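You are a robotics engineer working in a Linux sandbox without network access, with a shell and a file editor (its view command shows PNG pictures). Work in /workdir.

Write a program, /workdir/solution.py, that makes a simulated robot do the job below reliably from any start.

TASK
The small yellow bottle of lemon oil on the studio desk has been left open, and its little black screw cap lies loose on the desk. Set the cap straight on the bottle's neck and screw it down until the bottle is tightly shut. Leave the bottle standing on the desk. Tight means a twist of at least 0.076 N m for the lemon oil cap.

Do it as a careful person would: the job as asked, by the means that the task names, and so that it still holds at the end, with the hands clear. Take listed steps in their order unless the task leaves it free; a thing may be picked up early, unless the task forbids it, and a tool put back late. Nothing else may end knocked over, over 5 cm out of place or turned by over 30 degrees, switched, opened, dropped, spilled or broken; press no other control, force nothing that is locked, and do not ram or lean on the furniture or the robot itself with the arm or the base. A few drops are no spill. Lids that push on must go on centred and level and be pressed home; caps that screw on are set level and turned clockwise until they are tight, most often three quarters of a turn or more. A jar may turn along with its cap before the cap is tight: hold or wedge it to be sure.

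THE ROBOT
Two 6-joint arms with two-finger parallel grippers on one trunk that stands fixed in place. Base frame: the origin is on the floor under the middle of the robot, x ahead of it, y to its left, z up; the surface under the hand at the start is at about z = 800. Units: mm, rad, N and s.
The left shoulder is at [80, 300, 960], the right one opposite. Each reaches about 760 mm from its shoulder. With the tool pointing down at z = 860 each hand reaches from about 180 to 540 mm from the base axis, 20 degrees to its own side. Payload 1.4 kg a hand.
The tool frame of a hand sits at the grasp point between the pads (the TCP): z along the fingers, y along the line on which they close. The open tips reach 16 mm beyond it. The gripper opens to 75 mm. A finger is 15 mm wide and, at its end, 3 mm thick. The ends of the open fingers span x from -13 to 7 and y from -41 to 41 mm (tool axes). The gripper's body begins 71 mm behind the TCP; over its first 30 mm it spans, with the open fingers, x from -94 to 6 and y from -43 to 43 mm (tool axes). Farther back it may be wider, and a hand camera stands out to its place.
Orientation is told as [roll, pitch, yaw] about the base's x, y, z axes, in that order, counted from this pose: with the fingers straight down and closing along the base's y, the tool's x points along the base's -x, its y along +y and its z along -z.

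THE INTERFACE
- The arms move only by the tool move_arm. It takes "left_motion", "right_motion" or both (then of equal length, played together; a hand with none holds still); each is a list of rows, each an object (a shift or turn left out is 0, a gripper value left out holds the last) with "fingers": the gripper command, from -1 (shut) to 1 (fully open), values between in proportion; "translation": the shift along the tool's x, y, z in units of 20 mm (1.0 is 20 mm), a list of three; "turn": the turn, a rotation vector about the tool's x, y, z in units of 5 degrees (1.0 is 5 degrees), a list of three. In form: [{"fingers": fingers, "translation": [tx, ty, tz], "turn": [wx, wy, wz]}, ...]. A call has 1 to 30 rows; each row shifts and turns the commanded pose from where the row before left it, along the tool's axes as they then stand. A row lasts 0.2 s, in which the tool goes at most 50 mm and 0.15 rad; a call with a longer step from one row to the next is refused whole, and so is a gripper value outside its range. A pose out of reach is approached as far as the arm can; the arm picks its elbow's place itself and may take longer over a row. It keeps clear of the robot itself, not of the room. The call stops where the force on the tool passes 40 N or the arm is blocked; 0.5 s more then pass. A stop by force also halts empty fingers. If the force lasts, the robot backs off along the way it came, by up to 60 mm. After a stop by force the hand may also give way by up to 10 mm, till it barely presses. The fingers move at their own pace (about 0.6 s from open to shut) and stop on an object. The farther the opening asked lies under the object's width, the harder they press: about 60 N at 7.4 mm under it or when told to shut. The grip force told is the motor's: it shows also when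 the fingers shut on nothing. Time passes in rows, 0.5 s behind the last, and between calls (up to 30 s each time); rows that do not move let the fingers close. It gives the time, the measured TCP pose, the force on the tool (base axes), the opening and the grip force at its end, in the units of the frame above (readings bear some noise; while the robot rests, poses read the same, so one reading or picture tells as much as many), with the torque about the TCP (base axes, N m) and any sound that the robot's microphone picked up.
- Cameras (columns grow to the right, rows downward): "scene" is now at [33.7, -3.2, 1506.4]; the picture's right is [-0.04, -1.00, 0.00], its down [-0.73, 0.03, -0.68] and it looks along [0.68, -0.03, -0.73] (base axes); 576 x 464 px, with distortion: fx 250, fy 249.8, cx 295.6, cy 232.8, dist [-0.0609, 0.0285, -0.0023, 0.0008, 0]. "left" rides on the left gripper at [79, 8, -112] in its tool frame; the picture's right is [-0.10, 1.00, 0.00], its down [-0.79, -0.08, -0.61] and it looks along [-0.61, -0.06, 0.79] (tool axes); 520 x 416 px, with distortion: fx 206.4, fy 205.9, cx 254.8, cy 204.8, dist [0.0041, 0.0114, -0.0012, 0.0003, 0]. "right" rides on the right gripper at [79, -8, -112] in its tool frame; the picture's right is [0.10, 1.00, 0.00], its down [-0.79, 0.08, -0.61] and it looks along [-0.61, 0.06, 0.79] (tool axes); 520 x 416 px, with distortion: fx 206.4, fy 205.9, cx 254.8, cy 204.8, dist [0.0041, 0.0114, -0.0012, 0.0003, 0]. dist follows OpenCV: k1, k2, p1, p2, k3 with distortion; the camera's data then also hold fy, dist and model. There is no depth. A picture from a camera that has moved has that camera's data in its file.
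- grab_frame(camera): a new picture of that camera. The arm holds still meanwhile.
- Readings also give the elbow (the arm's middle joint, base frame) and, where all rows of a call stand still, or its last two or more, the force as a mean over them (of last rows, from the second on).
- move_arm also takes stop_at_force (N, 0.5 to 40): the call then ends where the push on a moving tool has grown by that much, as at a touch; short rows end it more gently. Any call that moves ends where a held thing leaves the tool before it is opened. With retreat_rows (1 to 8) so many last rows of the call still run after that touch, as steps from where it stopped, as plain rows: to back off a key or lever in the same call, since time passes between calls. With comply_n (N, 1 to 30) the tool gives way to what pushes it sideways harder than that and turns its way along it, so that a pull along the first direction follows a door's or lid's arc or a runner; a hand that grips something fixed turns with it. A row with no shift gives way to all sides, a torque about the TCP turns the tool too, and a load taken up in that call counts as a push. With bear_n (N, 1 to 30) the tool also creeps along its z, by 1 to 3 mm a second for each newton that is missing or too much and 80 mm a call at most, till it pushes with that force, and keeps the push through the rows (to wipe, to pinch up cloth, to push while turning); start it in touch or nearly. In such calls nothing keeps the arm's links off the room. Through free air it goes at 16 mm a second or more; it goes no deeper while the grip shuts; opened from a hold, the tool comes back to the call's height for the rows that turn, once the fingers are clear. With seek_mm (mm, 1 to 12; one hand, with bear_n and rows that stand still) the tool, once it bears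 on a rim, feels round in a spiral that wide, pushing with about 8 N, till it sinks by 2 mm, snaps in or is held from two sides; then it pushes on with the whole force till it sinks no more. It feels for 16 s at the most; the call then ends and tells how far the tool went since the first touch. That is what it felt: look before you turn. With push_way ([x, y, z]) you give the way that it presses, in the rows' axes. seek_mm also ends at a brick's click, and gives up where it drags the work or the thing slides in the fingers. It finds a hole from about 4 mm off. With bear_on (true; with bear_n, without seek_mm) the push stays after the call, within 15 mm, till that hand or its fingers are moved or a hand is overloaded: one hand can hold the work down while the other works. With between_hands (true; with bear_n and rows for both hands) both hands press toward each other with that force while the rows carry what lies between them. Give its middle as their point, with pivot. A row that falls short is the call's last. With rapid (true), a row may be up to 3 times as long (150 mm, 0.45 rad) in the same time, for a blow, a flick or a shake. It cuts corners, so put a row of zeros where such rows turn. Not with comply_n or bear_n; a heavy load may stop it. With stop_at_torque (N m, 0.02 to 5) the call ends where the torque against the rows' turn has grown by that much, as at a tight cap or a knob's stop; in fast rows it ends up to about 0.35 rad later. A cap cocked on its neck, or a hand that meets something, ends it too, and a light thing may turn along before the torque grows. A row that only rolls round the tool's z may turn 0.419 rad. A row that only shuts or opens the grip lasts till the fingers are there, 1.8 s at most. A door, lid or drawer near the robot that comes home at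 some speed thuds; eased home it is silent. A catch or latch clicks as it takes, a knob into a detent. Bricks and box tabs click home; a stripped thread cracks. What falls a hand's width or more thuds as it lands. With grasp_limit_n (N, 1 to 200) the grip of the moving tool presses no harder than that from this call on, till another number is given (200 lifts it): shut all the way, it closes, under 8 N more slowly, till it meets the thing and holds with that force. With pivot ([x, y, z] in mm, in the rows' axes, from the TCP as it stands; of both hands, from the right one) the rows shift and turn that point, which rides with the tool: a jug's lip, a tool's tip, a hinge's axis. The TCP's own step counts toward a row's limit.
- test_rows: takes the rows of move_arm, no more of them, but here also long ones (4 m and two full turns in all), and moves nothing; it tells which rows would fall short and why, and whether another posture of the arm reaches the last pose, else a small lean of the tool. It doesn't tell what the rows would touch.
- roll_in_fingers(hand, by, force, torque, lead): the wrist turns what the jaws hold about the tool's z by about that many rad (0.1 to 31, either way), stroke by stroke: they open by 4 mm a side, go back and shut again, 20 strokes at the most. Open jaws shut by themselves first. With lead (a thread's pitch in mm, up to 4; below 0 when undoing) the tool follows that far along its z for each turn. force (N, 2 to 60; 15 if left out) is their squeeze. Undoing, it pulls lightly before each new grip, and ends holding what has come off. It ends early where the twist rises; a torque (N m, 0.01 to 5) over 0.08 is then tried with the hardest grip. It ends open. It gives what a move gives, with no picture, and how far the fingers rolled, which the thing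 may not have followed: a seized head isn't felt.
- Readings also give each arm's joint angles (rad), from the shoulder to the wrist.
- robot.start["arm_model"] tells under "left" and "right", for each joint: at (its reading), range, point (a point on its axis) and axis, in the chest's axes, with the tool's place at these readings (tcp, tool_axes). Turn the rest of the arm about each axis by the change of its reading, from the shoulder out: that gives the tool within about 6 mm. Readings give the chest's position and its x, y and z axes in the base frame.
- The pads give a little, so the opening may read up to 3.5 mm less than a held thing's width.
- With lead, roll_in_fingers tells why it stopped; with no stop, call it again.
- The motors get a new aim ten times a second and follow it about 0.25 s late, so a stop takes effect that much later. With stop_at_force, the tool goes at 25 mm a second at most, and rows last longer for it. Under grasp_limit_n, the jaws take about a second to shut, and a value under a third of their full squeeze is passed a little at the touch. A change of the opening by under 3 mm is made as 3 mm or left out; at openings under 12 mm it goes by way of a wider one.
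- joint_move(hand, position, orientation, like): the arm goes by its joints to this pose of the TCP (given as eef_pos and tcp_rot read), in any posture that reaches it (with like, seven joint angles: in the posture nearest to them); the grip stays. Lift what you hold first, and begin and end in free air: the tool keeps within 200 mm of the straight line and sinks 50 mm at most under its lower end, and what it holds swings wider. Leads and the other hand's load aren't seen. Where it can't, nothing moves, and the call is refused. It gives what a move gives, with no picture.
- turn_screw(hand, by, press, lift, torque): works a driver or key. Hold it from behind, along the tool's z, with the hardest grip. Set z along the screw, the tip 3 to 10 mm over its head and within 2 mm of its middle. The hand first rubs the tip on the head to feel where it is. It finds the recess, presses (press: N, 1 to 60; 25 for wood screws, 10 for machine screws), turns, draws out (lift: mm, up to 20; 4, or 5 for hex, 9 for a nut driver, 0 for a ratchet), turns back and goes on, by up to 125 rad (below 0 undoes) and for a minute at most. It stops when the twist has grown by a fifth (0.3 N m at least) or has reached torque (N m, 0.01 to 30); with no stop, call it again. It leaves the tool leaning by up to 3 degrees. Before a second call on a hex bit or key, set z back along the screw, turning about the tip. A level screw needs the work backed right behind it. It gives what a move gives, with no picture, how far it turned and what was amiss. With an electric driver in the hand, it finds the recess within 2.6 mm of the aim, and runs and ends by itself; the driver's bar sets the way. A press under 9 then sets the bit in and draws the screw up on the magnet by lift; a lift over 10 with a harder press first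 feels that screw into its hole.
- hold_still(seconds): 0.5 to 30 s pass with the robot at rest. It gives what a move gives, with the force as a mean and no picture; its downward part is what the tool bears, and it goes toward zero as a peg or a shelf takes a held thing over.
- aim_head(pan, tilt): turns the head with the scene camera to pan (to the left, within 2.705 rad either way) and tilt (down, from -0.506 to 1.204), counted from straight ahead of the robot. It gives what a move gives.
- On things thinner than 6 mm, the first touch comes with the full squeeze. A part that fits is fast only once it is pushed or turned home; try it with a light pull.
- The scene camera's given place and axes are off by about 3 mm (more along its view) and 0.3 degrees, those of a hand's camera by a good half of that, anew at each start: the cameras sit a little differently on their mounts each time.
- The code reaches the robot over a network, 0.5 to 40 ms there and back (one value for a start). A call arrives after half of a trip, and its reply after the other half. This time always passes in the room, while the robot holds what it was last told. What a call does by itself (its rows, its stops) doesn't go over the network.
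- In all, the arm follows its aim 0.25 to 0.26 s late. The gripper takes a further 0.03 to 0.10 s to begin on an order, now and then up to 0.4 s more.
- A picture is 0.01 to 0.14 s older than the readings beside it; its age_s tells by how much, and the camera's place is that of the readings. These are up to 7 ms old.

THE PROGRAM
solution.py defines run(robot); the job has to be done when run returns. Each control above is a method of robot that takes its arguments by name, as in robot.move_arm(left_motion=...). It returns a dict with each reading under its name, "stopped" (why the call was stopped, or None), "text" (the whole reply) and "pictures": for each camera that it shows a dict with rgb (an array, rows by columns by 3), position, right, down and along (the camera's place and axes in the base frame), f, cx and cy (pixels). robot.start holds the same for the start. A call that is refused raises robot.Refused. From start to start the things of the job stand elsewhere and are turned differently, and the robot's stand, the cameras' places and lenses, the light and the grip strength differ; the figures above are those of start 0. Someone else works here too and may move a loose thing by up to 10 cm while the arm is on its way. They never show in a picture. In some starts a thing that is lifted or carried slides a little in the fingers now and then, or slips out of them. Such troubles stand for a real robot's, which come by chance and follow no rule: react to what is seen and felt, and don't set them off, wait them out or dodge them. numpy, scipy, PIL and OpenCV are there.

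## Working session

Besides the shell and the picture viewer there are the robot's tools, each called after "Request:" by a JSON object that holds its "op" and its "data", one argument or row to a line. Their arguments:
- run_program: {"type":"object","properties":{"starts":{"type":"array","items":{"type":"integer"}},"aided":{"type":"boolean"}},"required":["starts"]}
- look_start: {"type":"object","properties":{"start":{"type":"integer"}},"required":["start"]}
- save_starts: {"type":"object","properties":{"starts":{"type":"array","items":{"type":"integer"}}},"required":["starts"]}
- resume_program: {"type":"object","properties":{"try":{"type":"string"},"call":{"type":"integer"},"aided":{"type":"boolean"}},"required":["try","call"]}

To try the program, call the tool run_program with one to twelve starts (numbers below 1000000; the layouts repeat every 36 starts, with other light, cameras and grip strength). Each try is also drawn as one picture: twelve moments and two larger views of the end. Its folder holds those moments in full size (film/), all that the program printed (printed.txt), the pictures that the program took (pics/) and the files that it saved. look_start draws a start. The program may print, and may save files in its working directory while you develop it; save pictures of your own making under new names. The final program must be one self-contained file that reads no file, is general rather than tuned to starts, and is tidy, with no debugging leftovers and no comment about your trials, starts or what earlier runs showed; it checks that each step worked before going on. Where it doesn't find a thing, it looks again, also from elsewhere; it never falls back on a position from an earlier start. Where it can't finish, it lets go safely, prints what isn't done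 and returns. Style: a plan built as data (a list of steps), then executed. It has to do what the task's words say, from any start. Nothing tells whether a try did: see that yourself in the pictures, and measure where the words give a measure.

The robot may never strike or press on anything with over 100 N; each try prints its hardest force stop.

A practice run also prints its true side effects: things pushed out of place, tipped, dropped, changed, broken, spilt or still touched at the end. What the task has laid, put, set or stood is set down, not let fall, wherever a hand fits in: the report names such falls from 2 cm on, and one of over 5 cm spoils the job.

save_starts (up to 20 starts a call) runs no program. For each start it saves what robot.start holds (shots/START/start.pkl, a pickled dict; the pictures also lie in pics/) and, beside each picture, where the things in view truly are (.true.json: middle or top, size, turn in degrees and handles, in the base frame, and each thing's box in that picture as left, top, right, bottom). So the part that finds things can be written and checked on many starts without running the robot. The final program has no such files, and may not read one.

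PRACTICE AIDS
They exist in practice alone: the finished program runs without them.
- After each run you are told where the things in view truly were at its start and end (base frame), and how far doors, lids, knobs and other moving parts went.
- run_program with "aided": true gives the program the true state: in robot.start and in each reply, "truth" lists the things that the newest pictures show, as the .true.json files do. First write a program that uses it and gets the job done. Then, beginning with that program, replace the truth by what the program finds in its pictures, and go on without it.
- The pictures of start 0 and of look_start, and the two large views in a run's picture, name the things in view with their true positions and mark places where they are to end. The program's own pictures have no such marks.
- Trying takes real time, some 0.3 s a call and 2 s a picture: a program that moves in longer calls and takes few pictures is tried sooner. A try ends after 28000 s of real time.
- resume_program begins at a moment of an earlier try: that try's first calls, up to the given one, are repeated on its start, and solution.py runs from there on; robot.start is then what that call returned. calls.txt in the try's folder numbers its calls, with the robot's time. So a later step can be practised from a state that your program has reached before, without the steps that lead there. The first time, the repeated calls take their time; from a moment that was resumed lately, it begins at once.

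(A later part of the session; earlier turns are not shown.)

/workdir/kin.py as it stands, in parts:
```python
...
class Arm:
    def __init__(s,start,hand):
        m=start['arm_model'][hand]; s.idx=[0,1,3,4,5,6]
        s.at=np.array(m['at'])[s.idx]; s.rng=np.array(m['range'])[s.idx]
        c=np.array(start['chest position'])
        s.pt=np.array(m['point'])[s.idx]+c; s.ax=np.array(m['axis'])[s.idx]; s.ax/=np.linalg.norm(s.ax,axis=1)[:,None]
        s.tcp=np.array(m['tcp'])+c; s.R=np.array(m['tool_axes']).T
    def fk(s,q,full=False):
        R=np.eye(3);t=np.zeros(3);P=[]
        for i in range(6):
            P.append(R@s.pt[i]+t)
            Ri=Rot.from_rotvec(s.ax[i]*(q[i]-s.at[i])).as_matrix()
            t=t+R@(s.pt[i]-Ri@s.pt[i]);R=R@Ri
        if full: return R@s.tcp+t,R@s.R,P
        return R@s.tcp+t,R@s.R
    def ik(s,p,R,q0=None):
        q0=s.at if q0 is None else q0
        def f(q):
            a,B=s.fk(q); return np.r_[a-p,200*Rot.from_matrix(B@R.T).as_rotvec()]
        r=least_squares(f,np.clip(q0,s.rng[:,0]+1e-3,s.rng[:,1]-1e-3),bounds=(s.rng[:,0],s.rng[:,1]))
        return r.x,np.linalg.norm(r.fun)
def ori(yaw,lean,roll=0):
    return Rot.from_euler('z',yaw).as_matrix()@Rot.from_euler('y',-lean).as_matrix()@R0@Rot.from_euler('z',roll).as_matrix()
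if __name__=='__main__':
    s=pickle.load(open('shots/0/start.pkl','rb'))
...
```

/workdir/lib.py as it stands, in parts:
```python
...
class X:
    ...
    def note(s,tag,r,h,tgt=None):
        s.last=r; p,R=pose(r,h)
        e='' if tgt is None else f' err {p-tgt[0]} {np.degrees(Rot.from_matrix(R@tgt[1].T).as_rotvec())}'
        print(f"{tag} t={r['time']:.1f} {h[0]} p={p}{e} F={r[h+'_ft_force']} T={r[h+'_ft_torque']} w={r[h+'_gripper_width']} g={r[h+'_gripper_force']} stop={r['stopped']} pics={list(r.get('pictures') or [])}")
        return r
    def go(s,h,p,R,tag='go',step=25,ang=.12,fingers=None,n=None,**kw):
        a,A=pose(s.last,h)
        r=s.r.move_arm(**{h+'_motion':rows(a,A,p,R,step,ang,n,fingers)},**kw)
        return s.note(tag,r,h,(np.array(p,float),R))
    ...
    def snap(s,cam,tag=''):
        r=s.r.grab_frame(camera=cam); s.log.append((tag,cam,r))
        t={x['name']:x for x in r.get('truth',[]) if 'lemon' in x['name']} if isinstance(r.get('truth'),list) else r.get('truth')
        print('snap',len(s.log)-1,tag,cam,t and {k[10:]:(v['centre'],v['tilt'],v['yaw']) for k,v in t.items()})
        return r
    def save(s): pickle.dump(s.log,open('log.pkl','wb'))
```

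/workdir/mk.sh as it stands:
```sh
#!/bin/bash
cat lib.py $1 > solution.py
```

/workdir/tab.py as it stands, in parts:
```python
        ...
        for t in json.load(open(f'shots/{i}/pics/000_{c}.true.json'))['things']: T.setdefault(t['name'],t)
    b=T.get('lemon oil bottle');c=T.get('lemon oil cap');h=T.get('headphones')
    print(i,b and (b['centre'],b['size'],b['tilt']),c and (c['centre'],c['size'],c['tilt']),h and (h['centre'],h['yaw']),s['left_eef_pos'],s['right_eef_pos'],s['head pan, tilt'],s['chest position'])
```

View /workdir/pics/h.png

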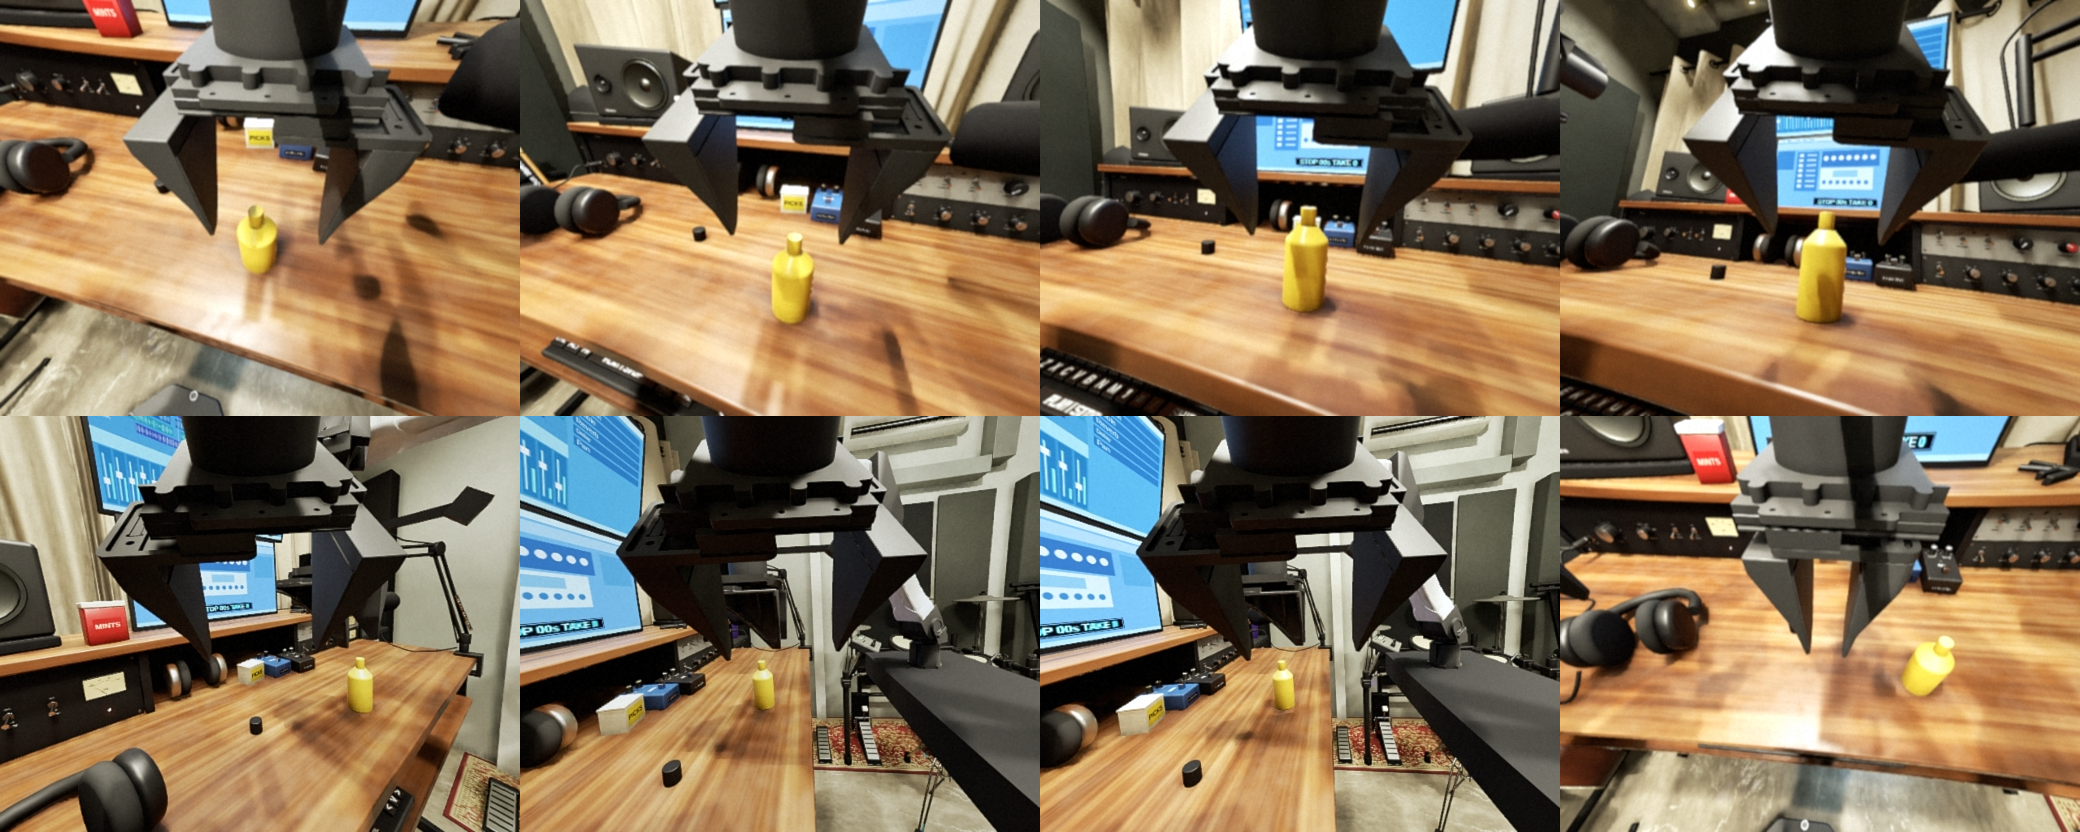

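```bash
cd /workdir; cat > vis.py <<'E'
import numpy as np, cv2
from scipy.spatial.transform import Rotation as Rot
from scipy.optimize import least_squares
from scipy.ndimage import map_coordinates
class Cam:
    def __init__(s,p):
        s.rgb=p['rgb'].astype(np.float32); s.pos=np.array(p['position'],float)
        U,_,V=np.linalg.svd(np.array([p['right'],p['down'],p['along']],float)); s.R=U@V
        s.K=np.array([[p['f'],0,p['cx']],[0,p['fy'],p['cy']],[0,0,1.]]); s.d=np.array(p['dist'],float)
    def proj(s,P):
        c=(np.atleast_2d(P)-s.pos)@s.R.T; x=c[:,0]/c[:,2];y=c[:,1]/c[:,2];r=x*x+y*y;k1,k2,p1,p2,k3=s.d
        g=1+r*(k1+r*(k2+r*k3))
        return np.c_[s.K[0,0]*(x*g+2*p1*x*y+p2*(r+2*x*x))+s.K[0,2], s.K[1,1]*(y*g+p1*(r+2*y*y)+2*p2*x*y)+s.K[1,2]]
    def ray(s,uv):
        n=cv2.undistortPoints(np.array(uv,float).reshape(-1,1,2),s.K,s.d).reshape(-1,2)
        d=np.c_[n,np.ones(len(n))]@s.R; return d/np.linalg.norm(d,axis=1)[:,None]
A=np.linspace(0,2*np.pi,64,endpoint=False)
def rims(part): return np.concatenate([np.c_[r*np.cos(A),r*np.sin(A),np.full(len(A),h)] for r,h in part])
def outline(parts,tof,spacing=2.):
    H=[]
    for part in parts:
        P=rims(part);uv=tof(P);i=cv2.convexHull(uv.astype(np.float32),returnPoints=False)[:,0];H.append((uv,i))
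    out=[]
    for k,(uv,i) in enumerate(H):
        j=np.roll(i,-1);e=uv[j]-uv[i];L=np.linalg.norm(e,axis=1);c=np.r_[0,np.cumsum(L)]
        t=np.arange(spacing/2,c[-1],spacing);m=np.searchsorted(c,t,'right')-1;f=(t-c[m])/L[m]
        n=np.c_[e[m,1],-e[m,0]]/L[m,None]; p=uv[i[m]]+f[:,None]*e[m]
        n*=np.sign(((p-uv.mean(0))*n).sum(1))[:,None]
        keep=np.ones(len(p),bool)
        for k2,(u2,i2) in enumerate(H):
            if k2!=k: keep&=np.array([cv2.pointPolygonTest(u2[i2].astype(np.float32),(float(a),float(b)),True)<-1.5 for a,b in p])
        out.append((i[m][keep],j[m][keep],f[keep],n[keep]))
    return out
def pts(parts,out):
    return np.concatenate([(lambda P:P[i]*(1-f[:,None])+P[j]*f[:,None])(rims(part)) for part,(i,j,f,n) in zip(parts,out)])
def yellow(c): return np.clip(((2*c[...,1]-c[...,0]-c[...,2])/(c.sum(-1)+30)-0.02)/0.1,0,1)
def dark(c): return np.clip((120-c.max(-1))/60,0,1)
def edges(rgb,uv,n,member,reach,gamma=1.):
    t=np.arange(-reach-3,reach+3.01,.25);P=uv[:,None]+t[None,:,None]*n[:,None]
    C=np.stack([map_coordinates(rgb[...,k],[P[...,1],P[...,0]],order=1,mode='nearest') for k in range(3)],-1)
    M=member(C);w=10;cs=np.c_[np.zeros(len(M)),np.cumsum(M,1)];k=np.arange(12,len(t)-12)
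    sc=((cs[:,k]-cs[:,k-w])-(cs[:,k+w+1]-cs[:,k+1]))/w
    b=sc.argmax(1);ok=sc.max(1)>.3;k=k[b];r=np.arange(len(M))[:,None]
    Cl=255*(C/255)**gamma
    W=Cl[r,k[:,None]+np.arange(-12,13)];ci=W[:,:4].mean(1);co=W[:,-4:].mean(1);d=ci-co
    a=np.clip(((W-co[:,None])*d[:,None]).sum(-1)/((d*d).sum(-1)[:,None]+1e-6),-.2,1.2)[:,3:-3]
    off=t[k]+(a.sum(1)-a.shape[1]/2)*.25
    return uv+off[:,None]*n,ok
E
cat > cal.py <<'E'
import pickle,sys,json
from vis import *
np.set_printoptions(precision=2,suppress=True,linewidth=170)
def parts(s): return [[(s[0],0),(s[0],s[1]),(s[2],s[3])],[(s[4],s[3]),(s[4],104)]],[[(s[5],0),(s[5],s[6])]]
def coarse(cam,b,c):
    best=None;Y=yellow(cam.rgb)>.6
    n,l,st,ce=cv2.connectedComponentsWithStats(Y.astype(np.uint8));uv=cam.proj(b+[0,0,45])[0]
    i=max(range(1,n),key=lambda i:st[i,4]/(1+np.linalg.norm(ce[i]-uv)/30))
    a=cam.ray(ce[i])[0];v=cam.ray(uv)[0]
    return np.r_[np.cross(a,v),0,0,0]
def tf(cam,x,P):
    return cam.proj((P-cam.pos-x[3:])@Rot.from_rotvec(x[:3]).as_matrix()+cam.pos)
def fit(views,s,free,gamma):
    X=np.array([coarse(*v) for v in views])
    for reach in (8,6,4,3,2,2):
        D=[]
        for (cam,b,c),x in zip(views,X):
            d=[]
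            for pp,o,mem in zip(parts(s),(b,c),(yellow,dark)):
                out=outline(pp,lambda P:tf(cam,x,P+o));n=np.concatenate([q[3] for q in out])
                e,ok=edges(cam.rgb,tf(cam,x,pts(pp,out)+o),n,mem,reach,gamma);d.append((out,n,e,ok,o))
            D.append(d)
        def f(z):
            ss=z[:7] if free and reach<5 else s;XX=z[7:].reshape(-1,6);r=[(z[:7]-s)*.01]
            for (cam,b,c),x,d in zip(views,XX,D):
                for pp,(out,n,e,ok,o) in zip(parts(ss),d): r.append((((tf(cam,x,pts(pp,out)+o)-e)*n).sum(1))[ok])
                r.append(x[3:]/30)
            return np.concatenate(r)
        R=least_squares(f,np.r_[s,X.ravel()],loss='soft_l1',f_scale=.3,x_scale='jac',max_nfev=12);s=R.x[:7];X=R.x[7:].reshape(-1,6)
    print('shape',s,'mad',np.median(abs(R.fun)))
    return s,X,D
if __name__=='__main__':
    L=pickle.load(open(sys.argv[1],'rb'));V=[];T=[]
    for i in eval(sys.argv[2]):
        tag,c,r=L[i];t={x['name']:np.array(x['centre']) for x in r['truth']}
        V.append((Cam(r['pictures'][c]),t['lemon oil bottle']*[1,1,0]+[0,0,800],t['lemon oil cap']*[1,1,0]+[0,0,800]));T.append((tag,c))
    for g in (1,2.2):
        s,X,D=fit(V,np.array([23,72,11,84,8.5,11,22.]),True,g)
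        for (tag,c),x,v in zip(T,X,V):
            loc=np.array([[.1 if c=='right' else -.1,1,0],[-.79,.08 if c=='right' else -.08,-.61],[-.61,.06 if c=='right' else -.06,.79]]);Rt=v[0].R.T@loc
            lever=-Rt@np.array([79,-8 if c=='right' else 8,-112])
            print(tag,c,'rot',np.degrees(x[:3]),'cam',x[3:],'tcp',x[3:]+np.cross(x[:3],lever))
E
time python3 cal.py runs/003_start0/log.pkl "[2,3,4,5,6,7,8]"
```

```text
shape [22.83 70.25 11.74 84.88  8.11 10.94 19.49] mad 0.27417009614215304
(10, 0, 40) right rot [ 0.8   0.02 -0.37] cam [1.69 1.82 3.53] tcp [1.44 2.93 3.05]
(10, 0, -40) right rot [ 0.43 -0.66 -0.41] cam [-4.28  0.34  4.39] tcp [-2.52  0.85  5.42]
(12, 25) right rot [ 0.08 -0.9  -0.26] cam [-8.62  3.28  4.45] tcp [-7.41  2.86  6.3 ]
(12, 45) right rot [ 0.22 -2.28  0.24] cam [-12.42   1.07  -3.9 ] tcp [-11.67   1.7    1.43]
(12, 60) right rot [ 0.67 -0.87  0.58] cam [-5.44 -0.02 -0.03] tcp [-6.01  1.15  2.38]
side left rot [0.99 2.27 0.1 ] cam [-2.72 -0.45  7.55] tcp [-3.48  0.13  1.88]
side left rot [-0.54  1.88 -0.47] cam [ 1.15  1.78 -2.91] tcp [-0.69  1.43 -2.17]
shape [22.76 70.32 11.14 84.62  7.96 11.34 20.24] mad 0.2859560803493507
(10, 0, 40) right rot [ 0.73 -0.23 -0.39] cam [0.33 2.15 3.76] tcp [0.56 3.1  3.64]
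(10, 0, -40) right rot [ 0.59 -0.93 -0.38] cam [-5.65 -0.77  4.18] tcp [-3.41  0.08  5.59]
(12, 25) right rot [ 0.02 -1.39 -0.28] cam [-11.78   2.74   4.53] tcp [-9.99  2.21  7.32]
(12, 45) right rot [ 0.08 -3.42  0.21] cam [-16.2    0.39  -8.08] tcp [-14.98   0.91  -0.23]
(12, 60) right rot [ 0.45 -2.4   0.3 ] cam [-10.88  -0.53  -6.19] tcp [-11.65   0.04  -0.39]
side left rot [1.43 2.48 0.23] cam [-2.83 -2.54 10.99] tcp [-3.48 -1.55  4.29]
side left rot [ 0.02  2.34 -0.31] cam [1.01 0.75 2.99] tcp [-0.66  0.67  2.27]
real	0m20.948s
user	0m28.302s
sys	0m0.878s
```

```bash
cd /workdir; cat > ov.py <<'E'
from cal import *
L=pickle.load(open(sys.argv[1],'rb'));V=[]
for i in eval(sys.argv[2]):
    tag,c,r=L[i];t={x['name']:np.array(x['centre']) for x in r['truth']}
    V.append((Cam(r['pictures'][c]),t['lemon oil bottle']*[1,1,0]+[0,0,800],t['lemon oil cap']*[1,1,0]+[0,0,800]))
s,X,D=fit(V,np.array([23,72,11,84,8.5,11,22.]),True,1)
ims=[]
for (cam,b,c),x,d in zip(V,X,D):
    col=[]
    for pp,(out,n,e,ok,o),hh in zip(parts(s),d,(120,30)):
        uv=tf(cam,x,pts(pp,out)+o);m=(uv.min(0)+uv.max(0))/2;k=600/120 if hh==120 else 10;W=400;H=int(hh*k)
        M=np.array([[-k,0,W/2+k*m[0]],[0,-k,H/2+k*m[1]]]);im=cv2.warpAffine(cam.rgb.astype(np.uint8),M,(W,H),flags=cv2.INTER_CUBIC)
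        for p in uv: cv2.circle(im,tuple(np.round(M@np.r_[p,1]).astype(int)),1,(0,0,255),-1)
        for p in e[ok]: cv2.circle(im,tuple(np.round(M@np.r_[p,1]).astype(int)),1,(255,0,0),-1)
        col.append(im)
    ims.append(np.vstack(col))
cv2.imwrite('pics/o.png',np.hstack(ims)[...,::-1])
E
python3 ov.py runs/003_start0/log.pkl "[4,5,6,8]"
```

```text
shape [22.61 71.79 11.81 84.93  8.2  10.84 18.86] mad 0.37049868771619904
```

View /workdir/pics/o.png

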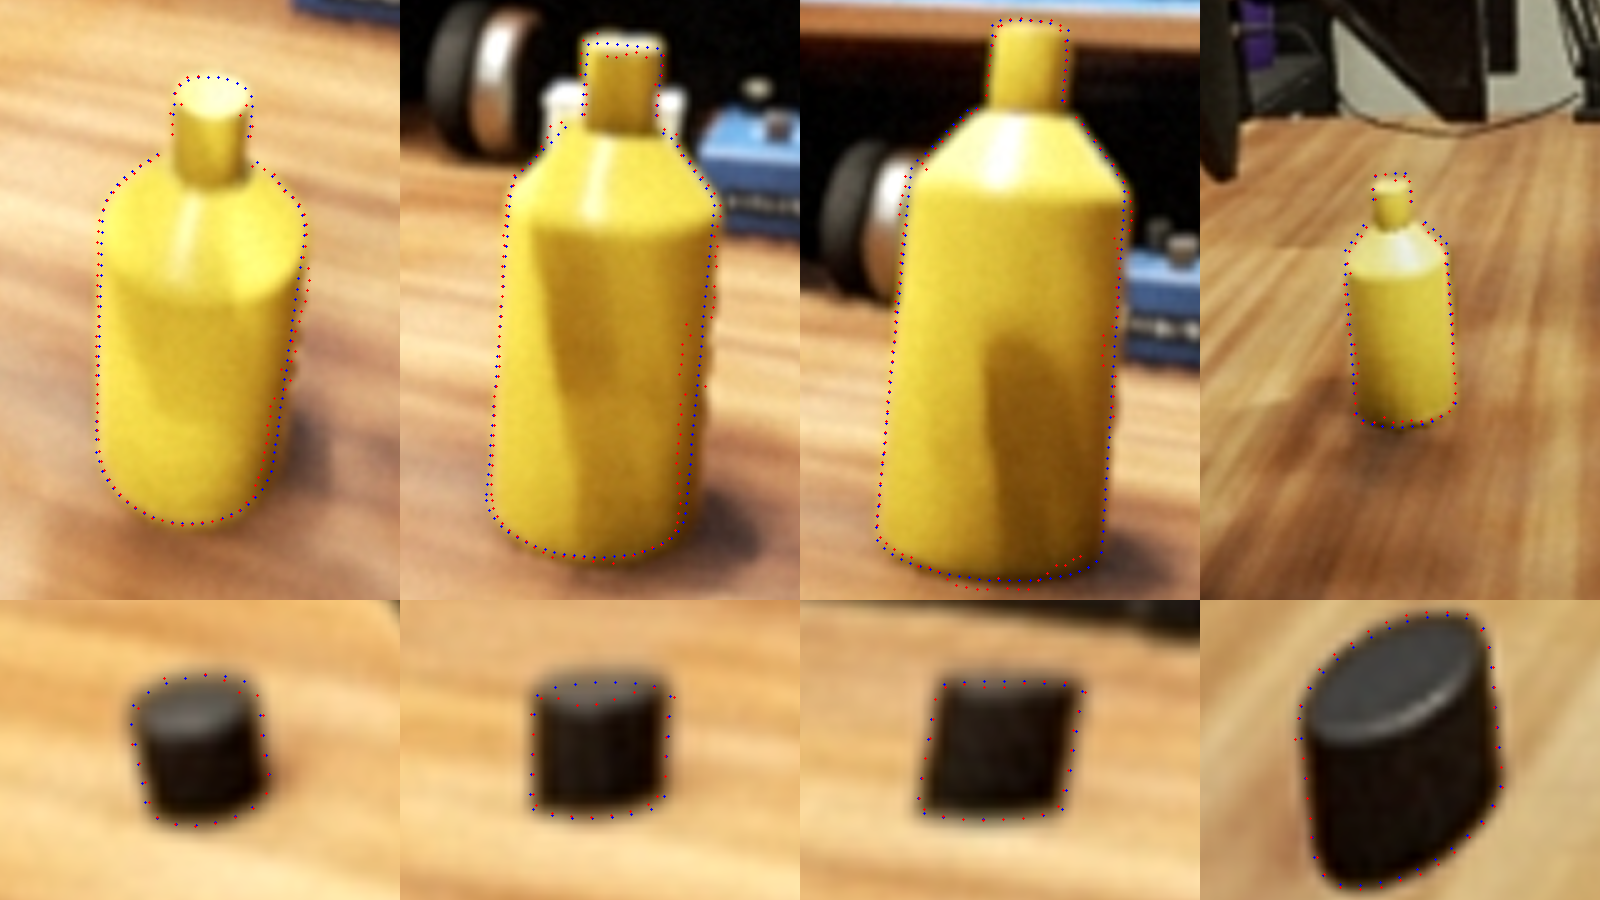

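```bash
cd /workdir; cat > k2.py <<'E'
from kin import *
np.set_printoptions(precision=2,suppress=True,linewidth=150)
s=pickle.load(open('shots/0/start.pkl','rb'));L=Arm(s,'left');Rr=Arm(s,'right')
def best(A,p,R):
    o=[A.ik(p,R,np.array([a,.5,1.8,.8,b,c])) for a in(.3,) for b in(.7,2.4) for c in(-1.5,1.5)]
    return min(o,key=lambda t:t[1])
for W in [(370,-150),(370,-100),(400,-60)]:
  for yaw in (-60,-75,-90,-105,-120):
    q,e=best(L,np.r_[W,858],ori(np.radians(yaw),np.radians(60),np.pi));print(W,yaw,q,round(e),L.fk(q,1)[2][3].round())
for W in [(390,30),(565,-177),(600,-69),(358,-119),(445,-210)]:
  for yaw in (75,90,105,120):
    q,e=best(Rr,np.r_[W,858],ori(np.radians(yaw),np.radians(60),np.pi));print('R',W,yaw,q,round(e),Rr.fk(q,1)[2][3].round())
E
python3 k2.py
```

```text
(370, -150) -60 [0.6  0.77 1.69 0.15 0.84 2.06] 167 [395.  72. 997.]
(370, -150) -75 [0.61 0.84 1.59 0.24 0.76 2.06] 120 [405.  57. 991.]
(370, -150) -90 [0.63 0.89 1.51 0.3  0.69 2.06] 73 [410.  42. 985.]
(370, -150) -105 [0.66 0.94 1.45 0.33 0.62 2.06] 27 [412.  28. 976.]
(370, -150) -120 [0.66 1.08 1.17 0.65 0.54 1.84] 0 [439.   4. 975.]
(370, -100) -60 [0.5  0.67 1.9  0.08 0.79 2.06] 151 [382. 123. 994.]
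(370, -100) -75 [0.53 0.73 1.82 0.14 0.72 2.06] 105 [391. 108. 988.]
(370, -100) -90 [0.55 0.78 1.75 0.18 0.66 2.06] 59 [396.  92. 982.]
(370, -100) -105 [0.58 0.83 1.7  0.2  0.6  2.06] 12 [398.  77. 973.]
(370, -100) -120 [0.58 1.01 1.32 0.72 0.53 1.68] 0 [447.  48. 977.]
(400, -60) -60 [0.4  0.66 1.93 0.08 0.76 2.06] 133 [393. 159. 991.]
(400, -60) -75 [0.43 0.71 1.86 0.13 0.7  2.06] 86 [402. 144. 986.]
(400, -60) -90 [0.46 0.77 1.8  0.16 0.64 2.06] 40 [407. 128. 978.]
(400, -60) -105 [0.48 0.83 1.69 0.26 0.56 1.99] 0 [420. 112. 972.]
(400, -60) -120 [0.47 1.08 1.17 0.98 0.53 1.47] 0 [489.  81. 977.]
R (390, 30) 75 [0.38 0.64 2.01 0.06 0.68 2.06] 77 [ 383. -172.  984.]
R (390, 30) 90 [0.41 0.69 1.95 0.08 0.62 2.06] 31 [ 389. -156.  977.]
R (390, 30) 105 [0.43 0.78 1.79 0.3  0.55 1.89] 0 [ 415. -139.  974.]
R (390, 30) 120 [0.42 1.02 1.3  1.   0.53 1.37] 0 [ 485. -109.  976.]
R (565, -177) 75 [-0.08  0.94  1.47  0.43  0.55  1.92] 0 [ 500. -336.  974.]
R (565, -177) 90 [-0.09  1.28  0.77  1.24  0.53  1.4 ] 0 [ 576. -344.  976.]
R (565, -177) 105 [-0.07  1.44  0.45  1.54  0.58  1.18] 31 [ 592. -336.  977.]
R (565, -177) 120 [-0.04  1.39  0.52  1.54  0.65  1.04] 70 [ 590. -322.  984.]
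R (600, -69) 75 [0.12 1.11 1.11 0.5  0.62 2.06] 23 [ 545. -242.  976.]
R (600, -69) 90 [0.12 1.38 0.57 0.99 0.54 1.81] 0 [ 585. -237.  976.]
R (600, -69) 105 [0.13 1.54 0.24 1.29 0.53 1.59] 37 [ 592. -233.  976.]
R (600, -69) 120 [0.14 1.53 0.24 1.4  0.56 1.39] 77 [ 591. -226.  981.]
R (358, -119) 75 [ 0.05  0.42  2.53 -0.23  0.59  2.06] 11 [ 293. -288.  972.]
R (358, -119) 90 [0.05 0.53 2.27 0.25 0.53 1.67] 0 [ 352. -285.  977.]
R (358, -119) 105 [0.06 0.72 1.91 0.84 0.56 1.18] 0 [ 425. -278.  973.]
R (358, -119) 120 [0.1  0.92 1.57 1.28 0.66 0.83] 0 [ 484. -259.  963.]
R (445, -210) 75 [-0.2   0.65  2.03  0.36  0.53  1.69] 0 [ 395. -369.  977.]
R (445, -210) 90 [-0.2   0.86  1.63  0.97  0.56  1.19] 0 [ 468. -381.  973.]
R (445, -210) 105 [-0.16  1.09  1.21  1.46  0.66  0.84] 0 [ 530. -377.  963.]
R (445, -210) 120 [-0.12  1.12  1.12  1.54  0.77  0.72] 28 [ 544. -357.  969.]
```

```bash
cd /workdir; cat > e2.py <<'E'
def run(robot):
    x=X(robot)
    x.go('right',[380,-300,960],ori(0,0))
    x.go('left',[330,280,980],ori(0,0))
    x.go('right',[380,-100,930],ori(0,0),fingers=-.4)
    x.go('left',[380,110,990],ori(-90,20,0)); x.snap('left','side')
    x.go('left',[380,40,960],ori(-90,25,0)); x.snap('left','side')
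    x.go('left',[380,60,960],ori(-90,25,0))
    x.go('right',[380,-100,930],ori(-90,0),ang=.14); x.snap('left','side')
    x.go('right',[380,-100,930],ori(0,0),ang=.14)
    x.go('right',[380,-150,930],ori(90,0),ang=.14); x.snap('left','side')
    robot.aim_head(pan=-.3,tilt=1.0);x.snap('scene')
    x.save()
E
./mk.sh e2.py
```

```text
(no output)
```

Request:
{"op": "run_program", "data": {
  "starts": [21],
  "aided": true
}}

```text
start 21: the program ran to its end; ended at 13 s after 15 calls; force stops 0; side effects: none; picture: runs/004_start21/film.png
truly, at the start (base frame, mm): lemon oil bottle middle [565.0, 72.0, 852.0], turned 75.0 degrees; headphones middle [471.0, 345.0, 842.0], turned -70.0 degrees; left control key middle [317.0, 236.0, 678.0], slid to -0.0 (shut 0.0, open 2.0); microphone boom middle [465.0, -355.0, 1027.0], turned to -0.0 degrees (shut -5.0, open 45.0); left alt key middle [317.0, 207.0, 678.0], slid to -0.0 (shut 0.0, open 2.0); function key middle [317.0, 182.0, 678.0], slid to -0.0 (shut 0.0, open 2.0); headphone lead middle [445.0, 523.0, 808.0]; space bar middle [317.0, 110.0, 678.0], slid to -0.0 (shut 0.0, open 2.0); lemon oil cap middle [480.0, 90.0, 811.0], turned -90.0 degrees; right arrow key middle [317.0, -91.0, 678.0], slid to -0.0 (shut 0.0, open 2.0); down arrow key middle [317.0, -72.0, 678.0], slid to -0.0 (shut 0.0, open 2.0); computer keyboard middle [359.0, 70.0, 667.0], turned -90.0 degrees; left arrow key middle [317.0, -52.0, 678.0], slid to -0.0 (shut 0.0, open 2.0); gate pedal footswitch middle [616.0, -192.0, 847.0], slid to -0.0 (shut 0.0, open 4.0); right alt key middle [317.0, 34.0, 678.0], slid to -0.0 (shut 0.0, open 2.0); right control key middle [317.0, 4.0, 678.0], slid to -0.0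 (shut 0.0, open 2.0)
truly, at the end (base frame, mm): lemon oil bottle middle [565.0, 72.0, 852.0], turned 75.0 degrees; lemon oil cap middle [480.0, 90.0, 811.0], turned -90.0 degrees; microphone boom middle [465.0, -355.0, 1028.0], turned to 0.1 degrees (shut -5.0, open 45.0); right alt key middle [317.0, 34.0, 678.0], slid to -0.0 (shut 0.0, open 2.0); right control key middle [317.0, 4.0, 678.0], slid to -0.0 (shut 0.0, open 2.0); space bar middle [317.0, 110.0, 678.0], slid to -0.0 (shut 0.0, open 2.0); computer keyboard middle [359.0, 70.0, 667.0], turned -90.0 degrees; left arrow key middle [317.0, -52.0, 678.0], slid to -0.0 (shut 0.0, open 2.0); headphones middle [471.0, 345.0, 842.0], turned -70.0 degrees; down arrow key middle [317.0, -72.0, 678.0], slid to -0.0 (shut 0.0, open 2.0); function key middle [317.0, 182.0, 678.0], slid to -0.0 (shut 0.0, open 2.0); right arrow key middle [317.0, -91.0, 678.0], slid to -0.0 (shut 0.0, open 2.0); left alt key middle [317.0, 207.0, 678.0], slid to -0.0 (shut 0.0, open 2.0); pick box lid middle [670.0, -35.0, 849.0], turned -78.0 degrees; left control key middle [317.0, 236.0, 678.0], slid to -0.0 (shut 0.0, open 2.0); pick box middle [670.0, -35.0, 823.0], turned -78.0 degrees
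truly, parts that move: left control key slides from 0 (shut) to 2 (open) mm: -0 at the start, -0 to -0 on the way, -0 at the end; microphone boom turns from -5 (shut) to 45 (open) degrees: -0 at the start, -0 to 0.1 on the way, 0.1 at the end; left alt key slides from 0 (shut) to 2 (open) mm: -0 at the start, -0 to -0 on the way, -0 at the end; function key slides from 0 (shut) to 2 (open) mm: -0 at the start, -0 to -0 on the way, -0 at the end; space bar slides from 0 (shut) to 2 (open) mm: -0 at the start, -0 to -0 on the way, -0 at the end; right arrow key slides from 0 (shut) to 2 (open) mm: -0 at the start, -0 to -0 on the way, -0 at the end; down arrow key slides from 0 (shut) to 2 (open) mm: -0 at the start, -0 to -0 on the way, -0 at the end; left arrow key slides from 0 (shut) to 2 (open) mm: -0 at the start, -0 to -0 on the way, -0 at the end
go t=1.6 r p=[ 287.4 -299.3  982.8] err [-92.6   0.7  22.8] [ 0.   20.51  0.6 ] F=[-31.3, 1.3, -9.3] T=[-0.04, 2.06, 0.05] w=75.1 g=0.0 stop=None pics=[]
go t=3.1 l p=[328.  281.7 981.3] err [-2.   1.7  1.3] [-0.06 -0.4  -0.11] F=[-3.1, 0.9, -1.9] T=[-0.06, -0.06, -0.04] w=75.1 g=0.0 stop=None pics=[]
go t=4.0 r p=[ 276.9 -296.6  981.7] err [-103.1 -196.6   51.7] [-0.07 20.68  0.4 ] F=[2.4, -0.7, -0.3] T=[0.03, 0.12, 0.01] w=22.1 g=0.2 stop=stopped in row 2 (right hand): the arm was blocked (forearm on something outside); the commanded pose is now the measured one pics=[]
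go t=7.3 l p=[379.4 111.9 991.2] err [-0.6  1.9  1.2] [0.29 0.11 0.35] F=[-3.7, 3.2, -2.8] T=[0.01, -0.05, 0.01] w=75.1 g=0.0 stop=None pics=[]
snap 0 side left {'bottle': ([565.0, 72.0, 852.0], 0, 75.0), 'cap': ([480.0, 90.0, 811.0], 0, -90.0)}
go t=8.8 l p=[379.2  39.8 963.2] err [-0.8 -0.2  3.2] [-0.21 -0.36 -0.41] F=[-2.0, 2.8, 0.4] T=[0.05, 0.02, -0.05] w=75.1 g=0.1 stop=None pics=[]
snap 1 side left {'bottle': ([565.0, 72.0, 852.0], 0, 75.0), 'cap': ([480.0, 90.0, 811.0], 0, -90.0)}
go t=9.6 l p=[379.3  57.  951.1] err [-0.7 -3.  -8.9] [0.82 0.84 0.12] F=[7.3, -5.7, 1.7] T=[0.06, 0.05, 0.08] w=75.1 g=0.0 stop=None pics=[]
go t=10.3 r p=[ 284.8 -296.5  977.1] err [ -95.2 -196.5   47.1] [14.4  14.5  89.55] F=[1.1, -0.6, 0.0] T=[0.01, 0.05, 0.04] w=22.1 g=0.1 stop=None pics=[]
snap 2 side left {'bottle': ([565.0, 72.0, 852.0], 0, 75.0), 'cap': ([480.0, 90.0, 811.0], 0, -90.0)}
go t=11.1 r p=[ 284.8 -296.5  977.1] err [ -95.2 -196.5   47.1] [-0.06 18.39  0.4 ] F=[1.9, 0.0, 0.2] T=[0.0, 0.08, 0.02] w=22.1 g=0.0 stop=None pics=[]
go t=11.9 r p=[ 284.8 -296.5  977.1] err [ -95.2 -146.5   47.1] [-14.47  14.37 -88.76] F=[1.9, -0.7, -0.2] T=[-0.01, 0.04, 0.03] w=22.1 g=0.0 stop=None pics=[]
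snap 3 side left {'bottle': ([565.0, 72.0, 852.0], 0, 75.0), 'cap': ([480.0, 90.0, 811.0], 0, -90.0)}
snap 4  scene {'bottle': ([565.0, 72.0, 852.0], 0, 75.0), 'cap': ([480.0, 90.0, 811.0], 0, -90.0)}
```

```bash
cd /workdir; python3 -c "
import pickle
from PIL import Image
L=pickle.load(open('runs/004_start21/log.pkl','rb'))
im=Image.new('RGB',(3*640,520))
im.paste(Image.fromarray(L[4][2]['pictures']['scene']['rgb']).resize((640,516)),(0,0))
im.paste(Image.fromarray(L[1][2]['pictures']['left']['rgb']).rotate(180).resize((640,512)),(640,0))
im.paste(Image.open('shots/31/pics/000_scene.png').resize((640,516)),(1280,0))
im.save('pics/h.png')"; ls runs/004_start21/film; python3 - <<'E'
import json
for i in (21,31,2,9,12):
  for t in json.load(open(f'/workdir/shots/{i}/pics/000_scene.true.json'))['things']:
    if 'micro' in t['name']: print(i,t)
E
```

```text
00_0s.png
01_0s.png
02_7s.png
03_7s.png
04_7s.png
05_13s.png
06_13s.png
07_13s.png
08_13s.png
09_13s.png
10_13s.png
11_13s.png
21 {'name': 'microphone boom', 'centre': [465.0, -355.0, 1027.0], 'handles': [[430.0, -450.0, 1142.0]], 'moves': 'turns', 'axis': [0.94, -0.34, 0.0], 'pivot': [388.0, -567.0, 1150.0], 'now': -0.0, 'shut_open': [-5.0, 45.0], 'box': [498, 201, 596, 275]}
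31 {'name': 'microphone boom', 'centre': [515.0, -455.0, 1027.0], 'handles': [[480.0, -550.0, 1142.0]], 'moves': 'turns', 'axis': [0.94, -0.34, 0.0], 'pivot': [438.0, -667.0, 1150.0], 'now': -0.0, 'shut_open': [-5.0, 45.0], 'box': [324, 111, 424, 159]}
2 {'name': 'microphone boom', 'centre': [415.0, -405.0, 1027.0], 'handles': [[380.0, -500.0, 1142.0]], 'moves': 'turns', 'axis': [0.94, -0.34, 0.0], 'pivot': [338.0, -617.0, 1150.0], 'now': -0.0, 'shut_open': [-5.0, 45.0], 'box': [375, 10, 599, 134]}
9 {'name': 'microphone boom', 'centre': [465.0, -355.0, 1027.0], 'handles': [[430.0, -450.0, 1142.0]], 'moves': 'turns', 'axis': [0.94, -0.34, 0.0], 'pivot': [388.0, -567.0, 1150.0], 'now': -0.0, 'shut_open': [-5.0, 45.0], 'box': [401, 183, 594, 260]}
9 {'name': 'microphone arm', 'centre': [345.0, -629.0, 965.0], 'handles': [[354.0, -616.0, 1005.0]], 'moves': 'turns', 'axis': [0.0, 0.0, 1.0], 'pivot': [320.0, -665.0, 860.0], 'now': -20.0, 'shut_open': [-20.0, 80.0], 'box': [579, 244, 593, 279]}
12 {'name': 'microphone boom', 'centre': [415.0, -355.0, 1027.0], 'handles': [[380.0, -450.0, 1142.0]], 'moves': 'turns', 'axis': [0.94, -0.34, 0.0], 'pivot': [338.0, -567.0, 1150.0], 'now': -0.0, 'shut_open': [-5.0, 45.0], 'box': [354, 52, 514, 159]}
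```

View /workdir/pics/h.png

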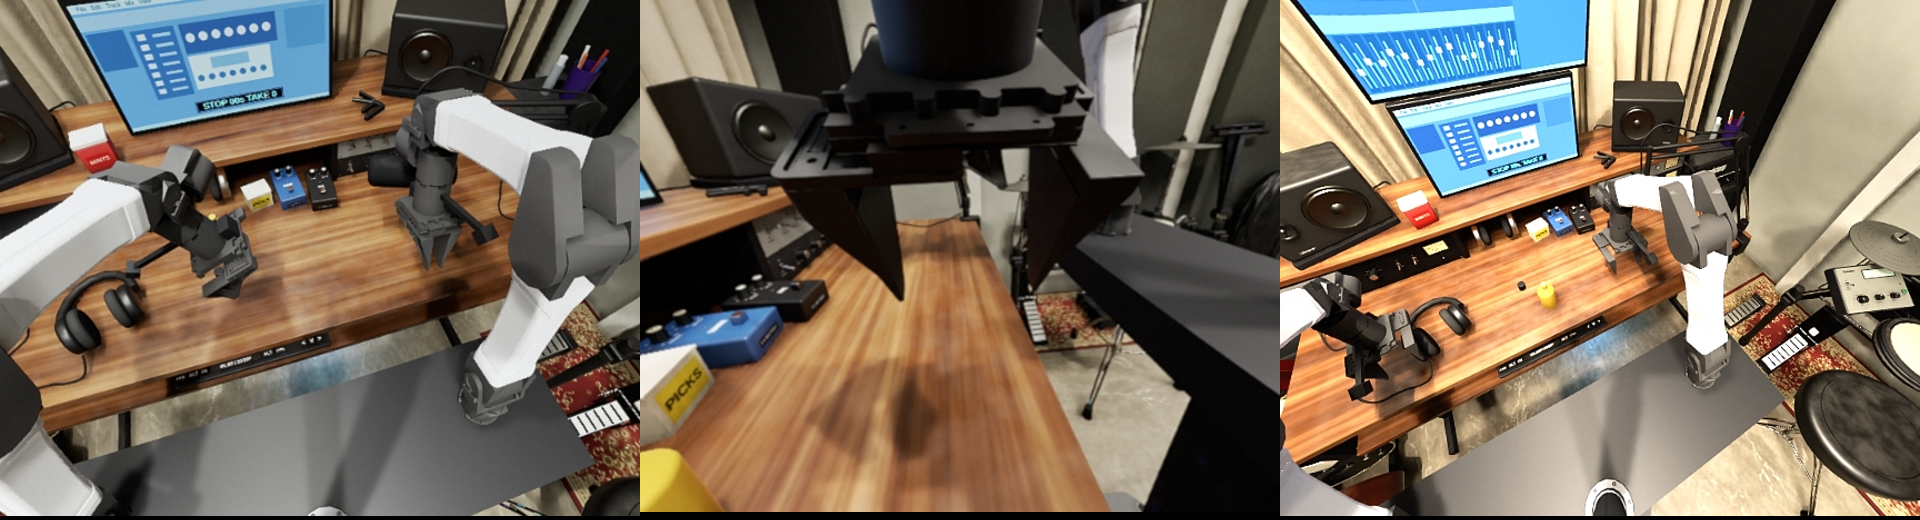

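View /workdir/runs/004_start21/film.png

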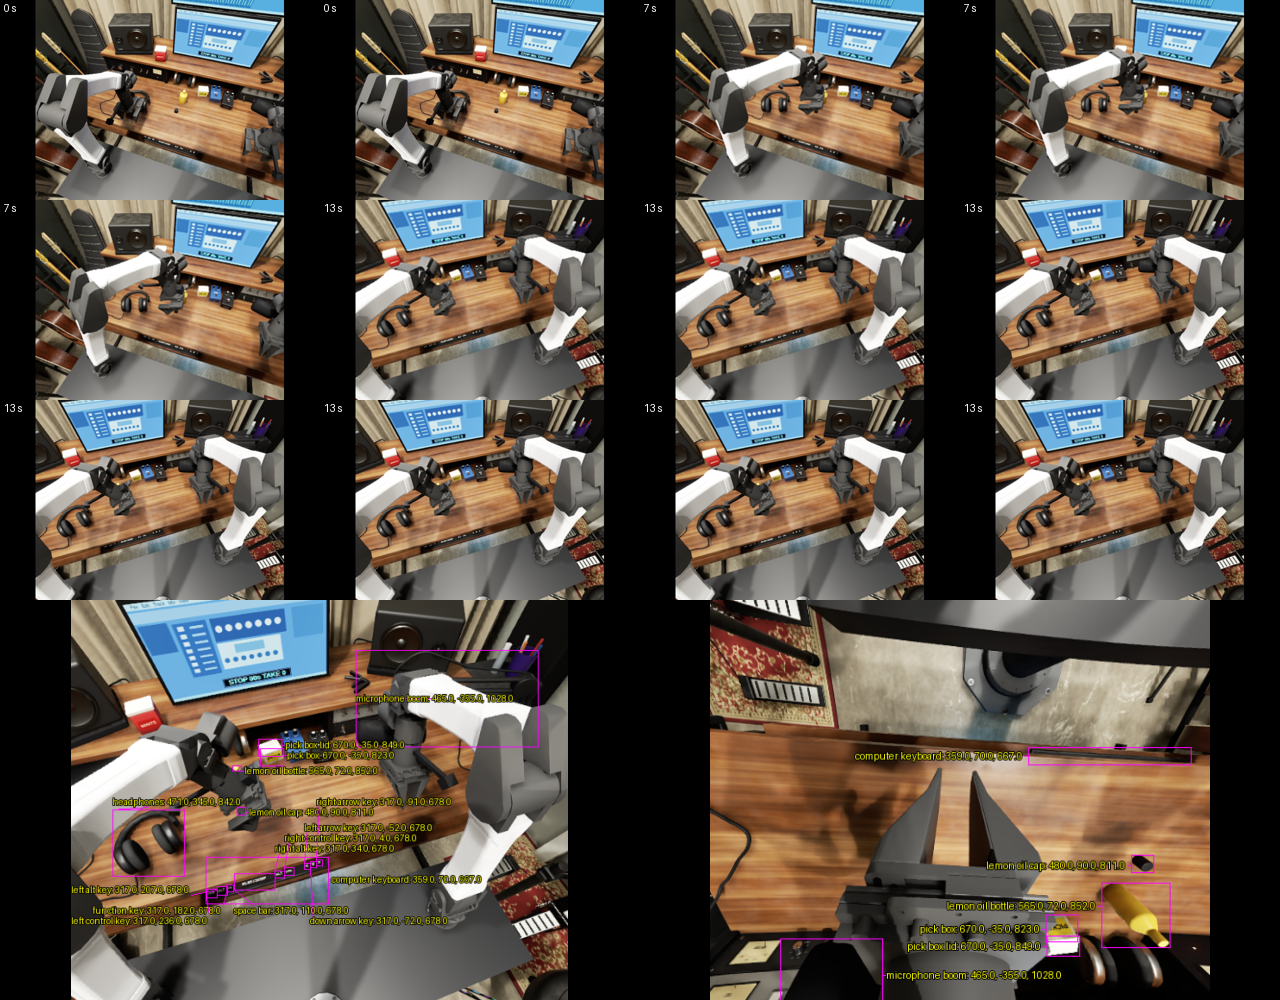

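```bash
cd /workdir; sed -i "s/x.go('right',\[380,-300,960\],ori(0,0))/x.go('right',[290,-180,960],ori(15,0))/" e2.py; ./mk.sh e2.py; cat e2.py | head -4
```

```text
def run(robot):
    x=X(robot)
    x.go('right',[290,-180,960],ori(15,0))
    x.go('left',[330,280,980],ori(0,0))
```

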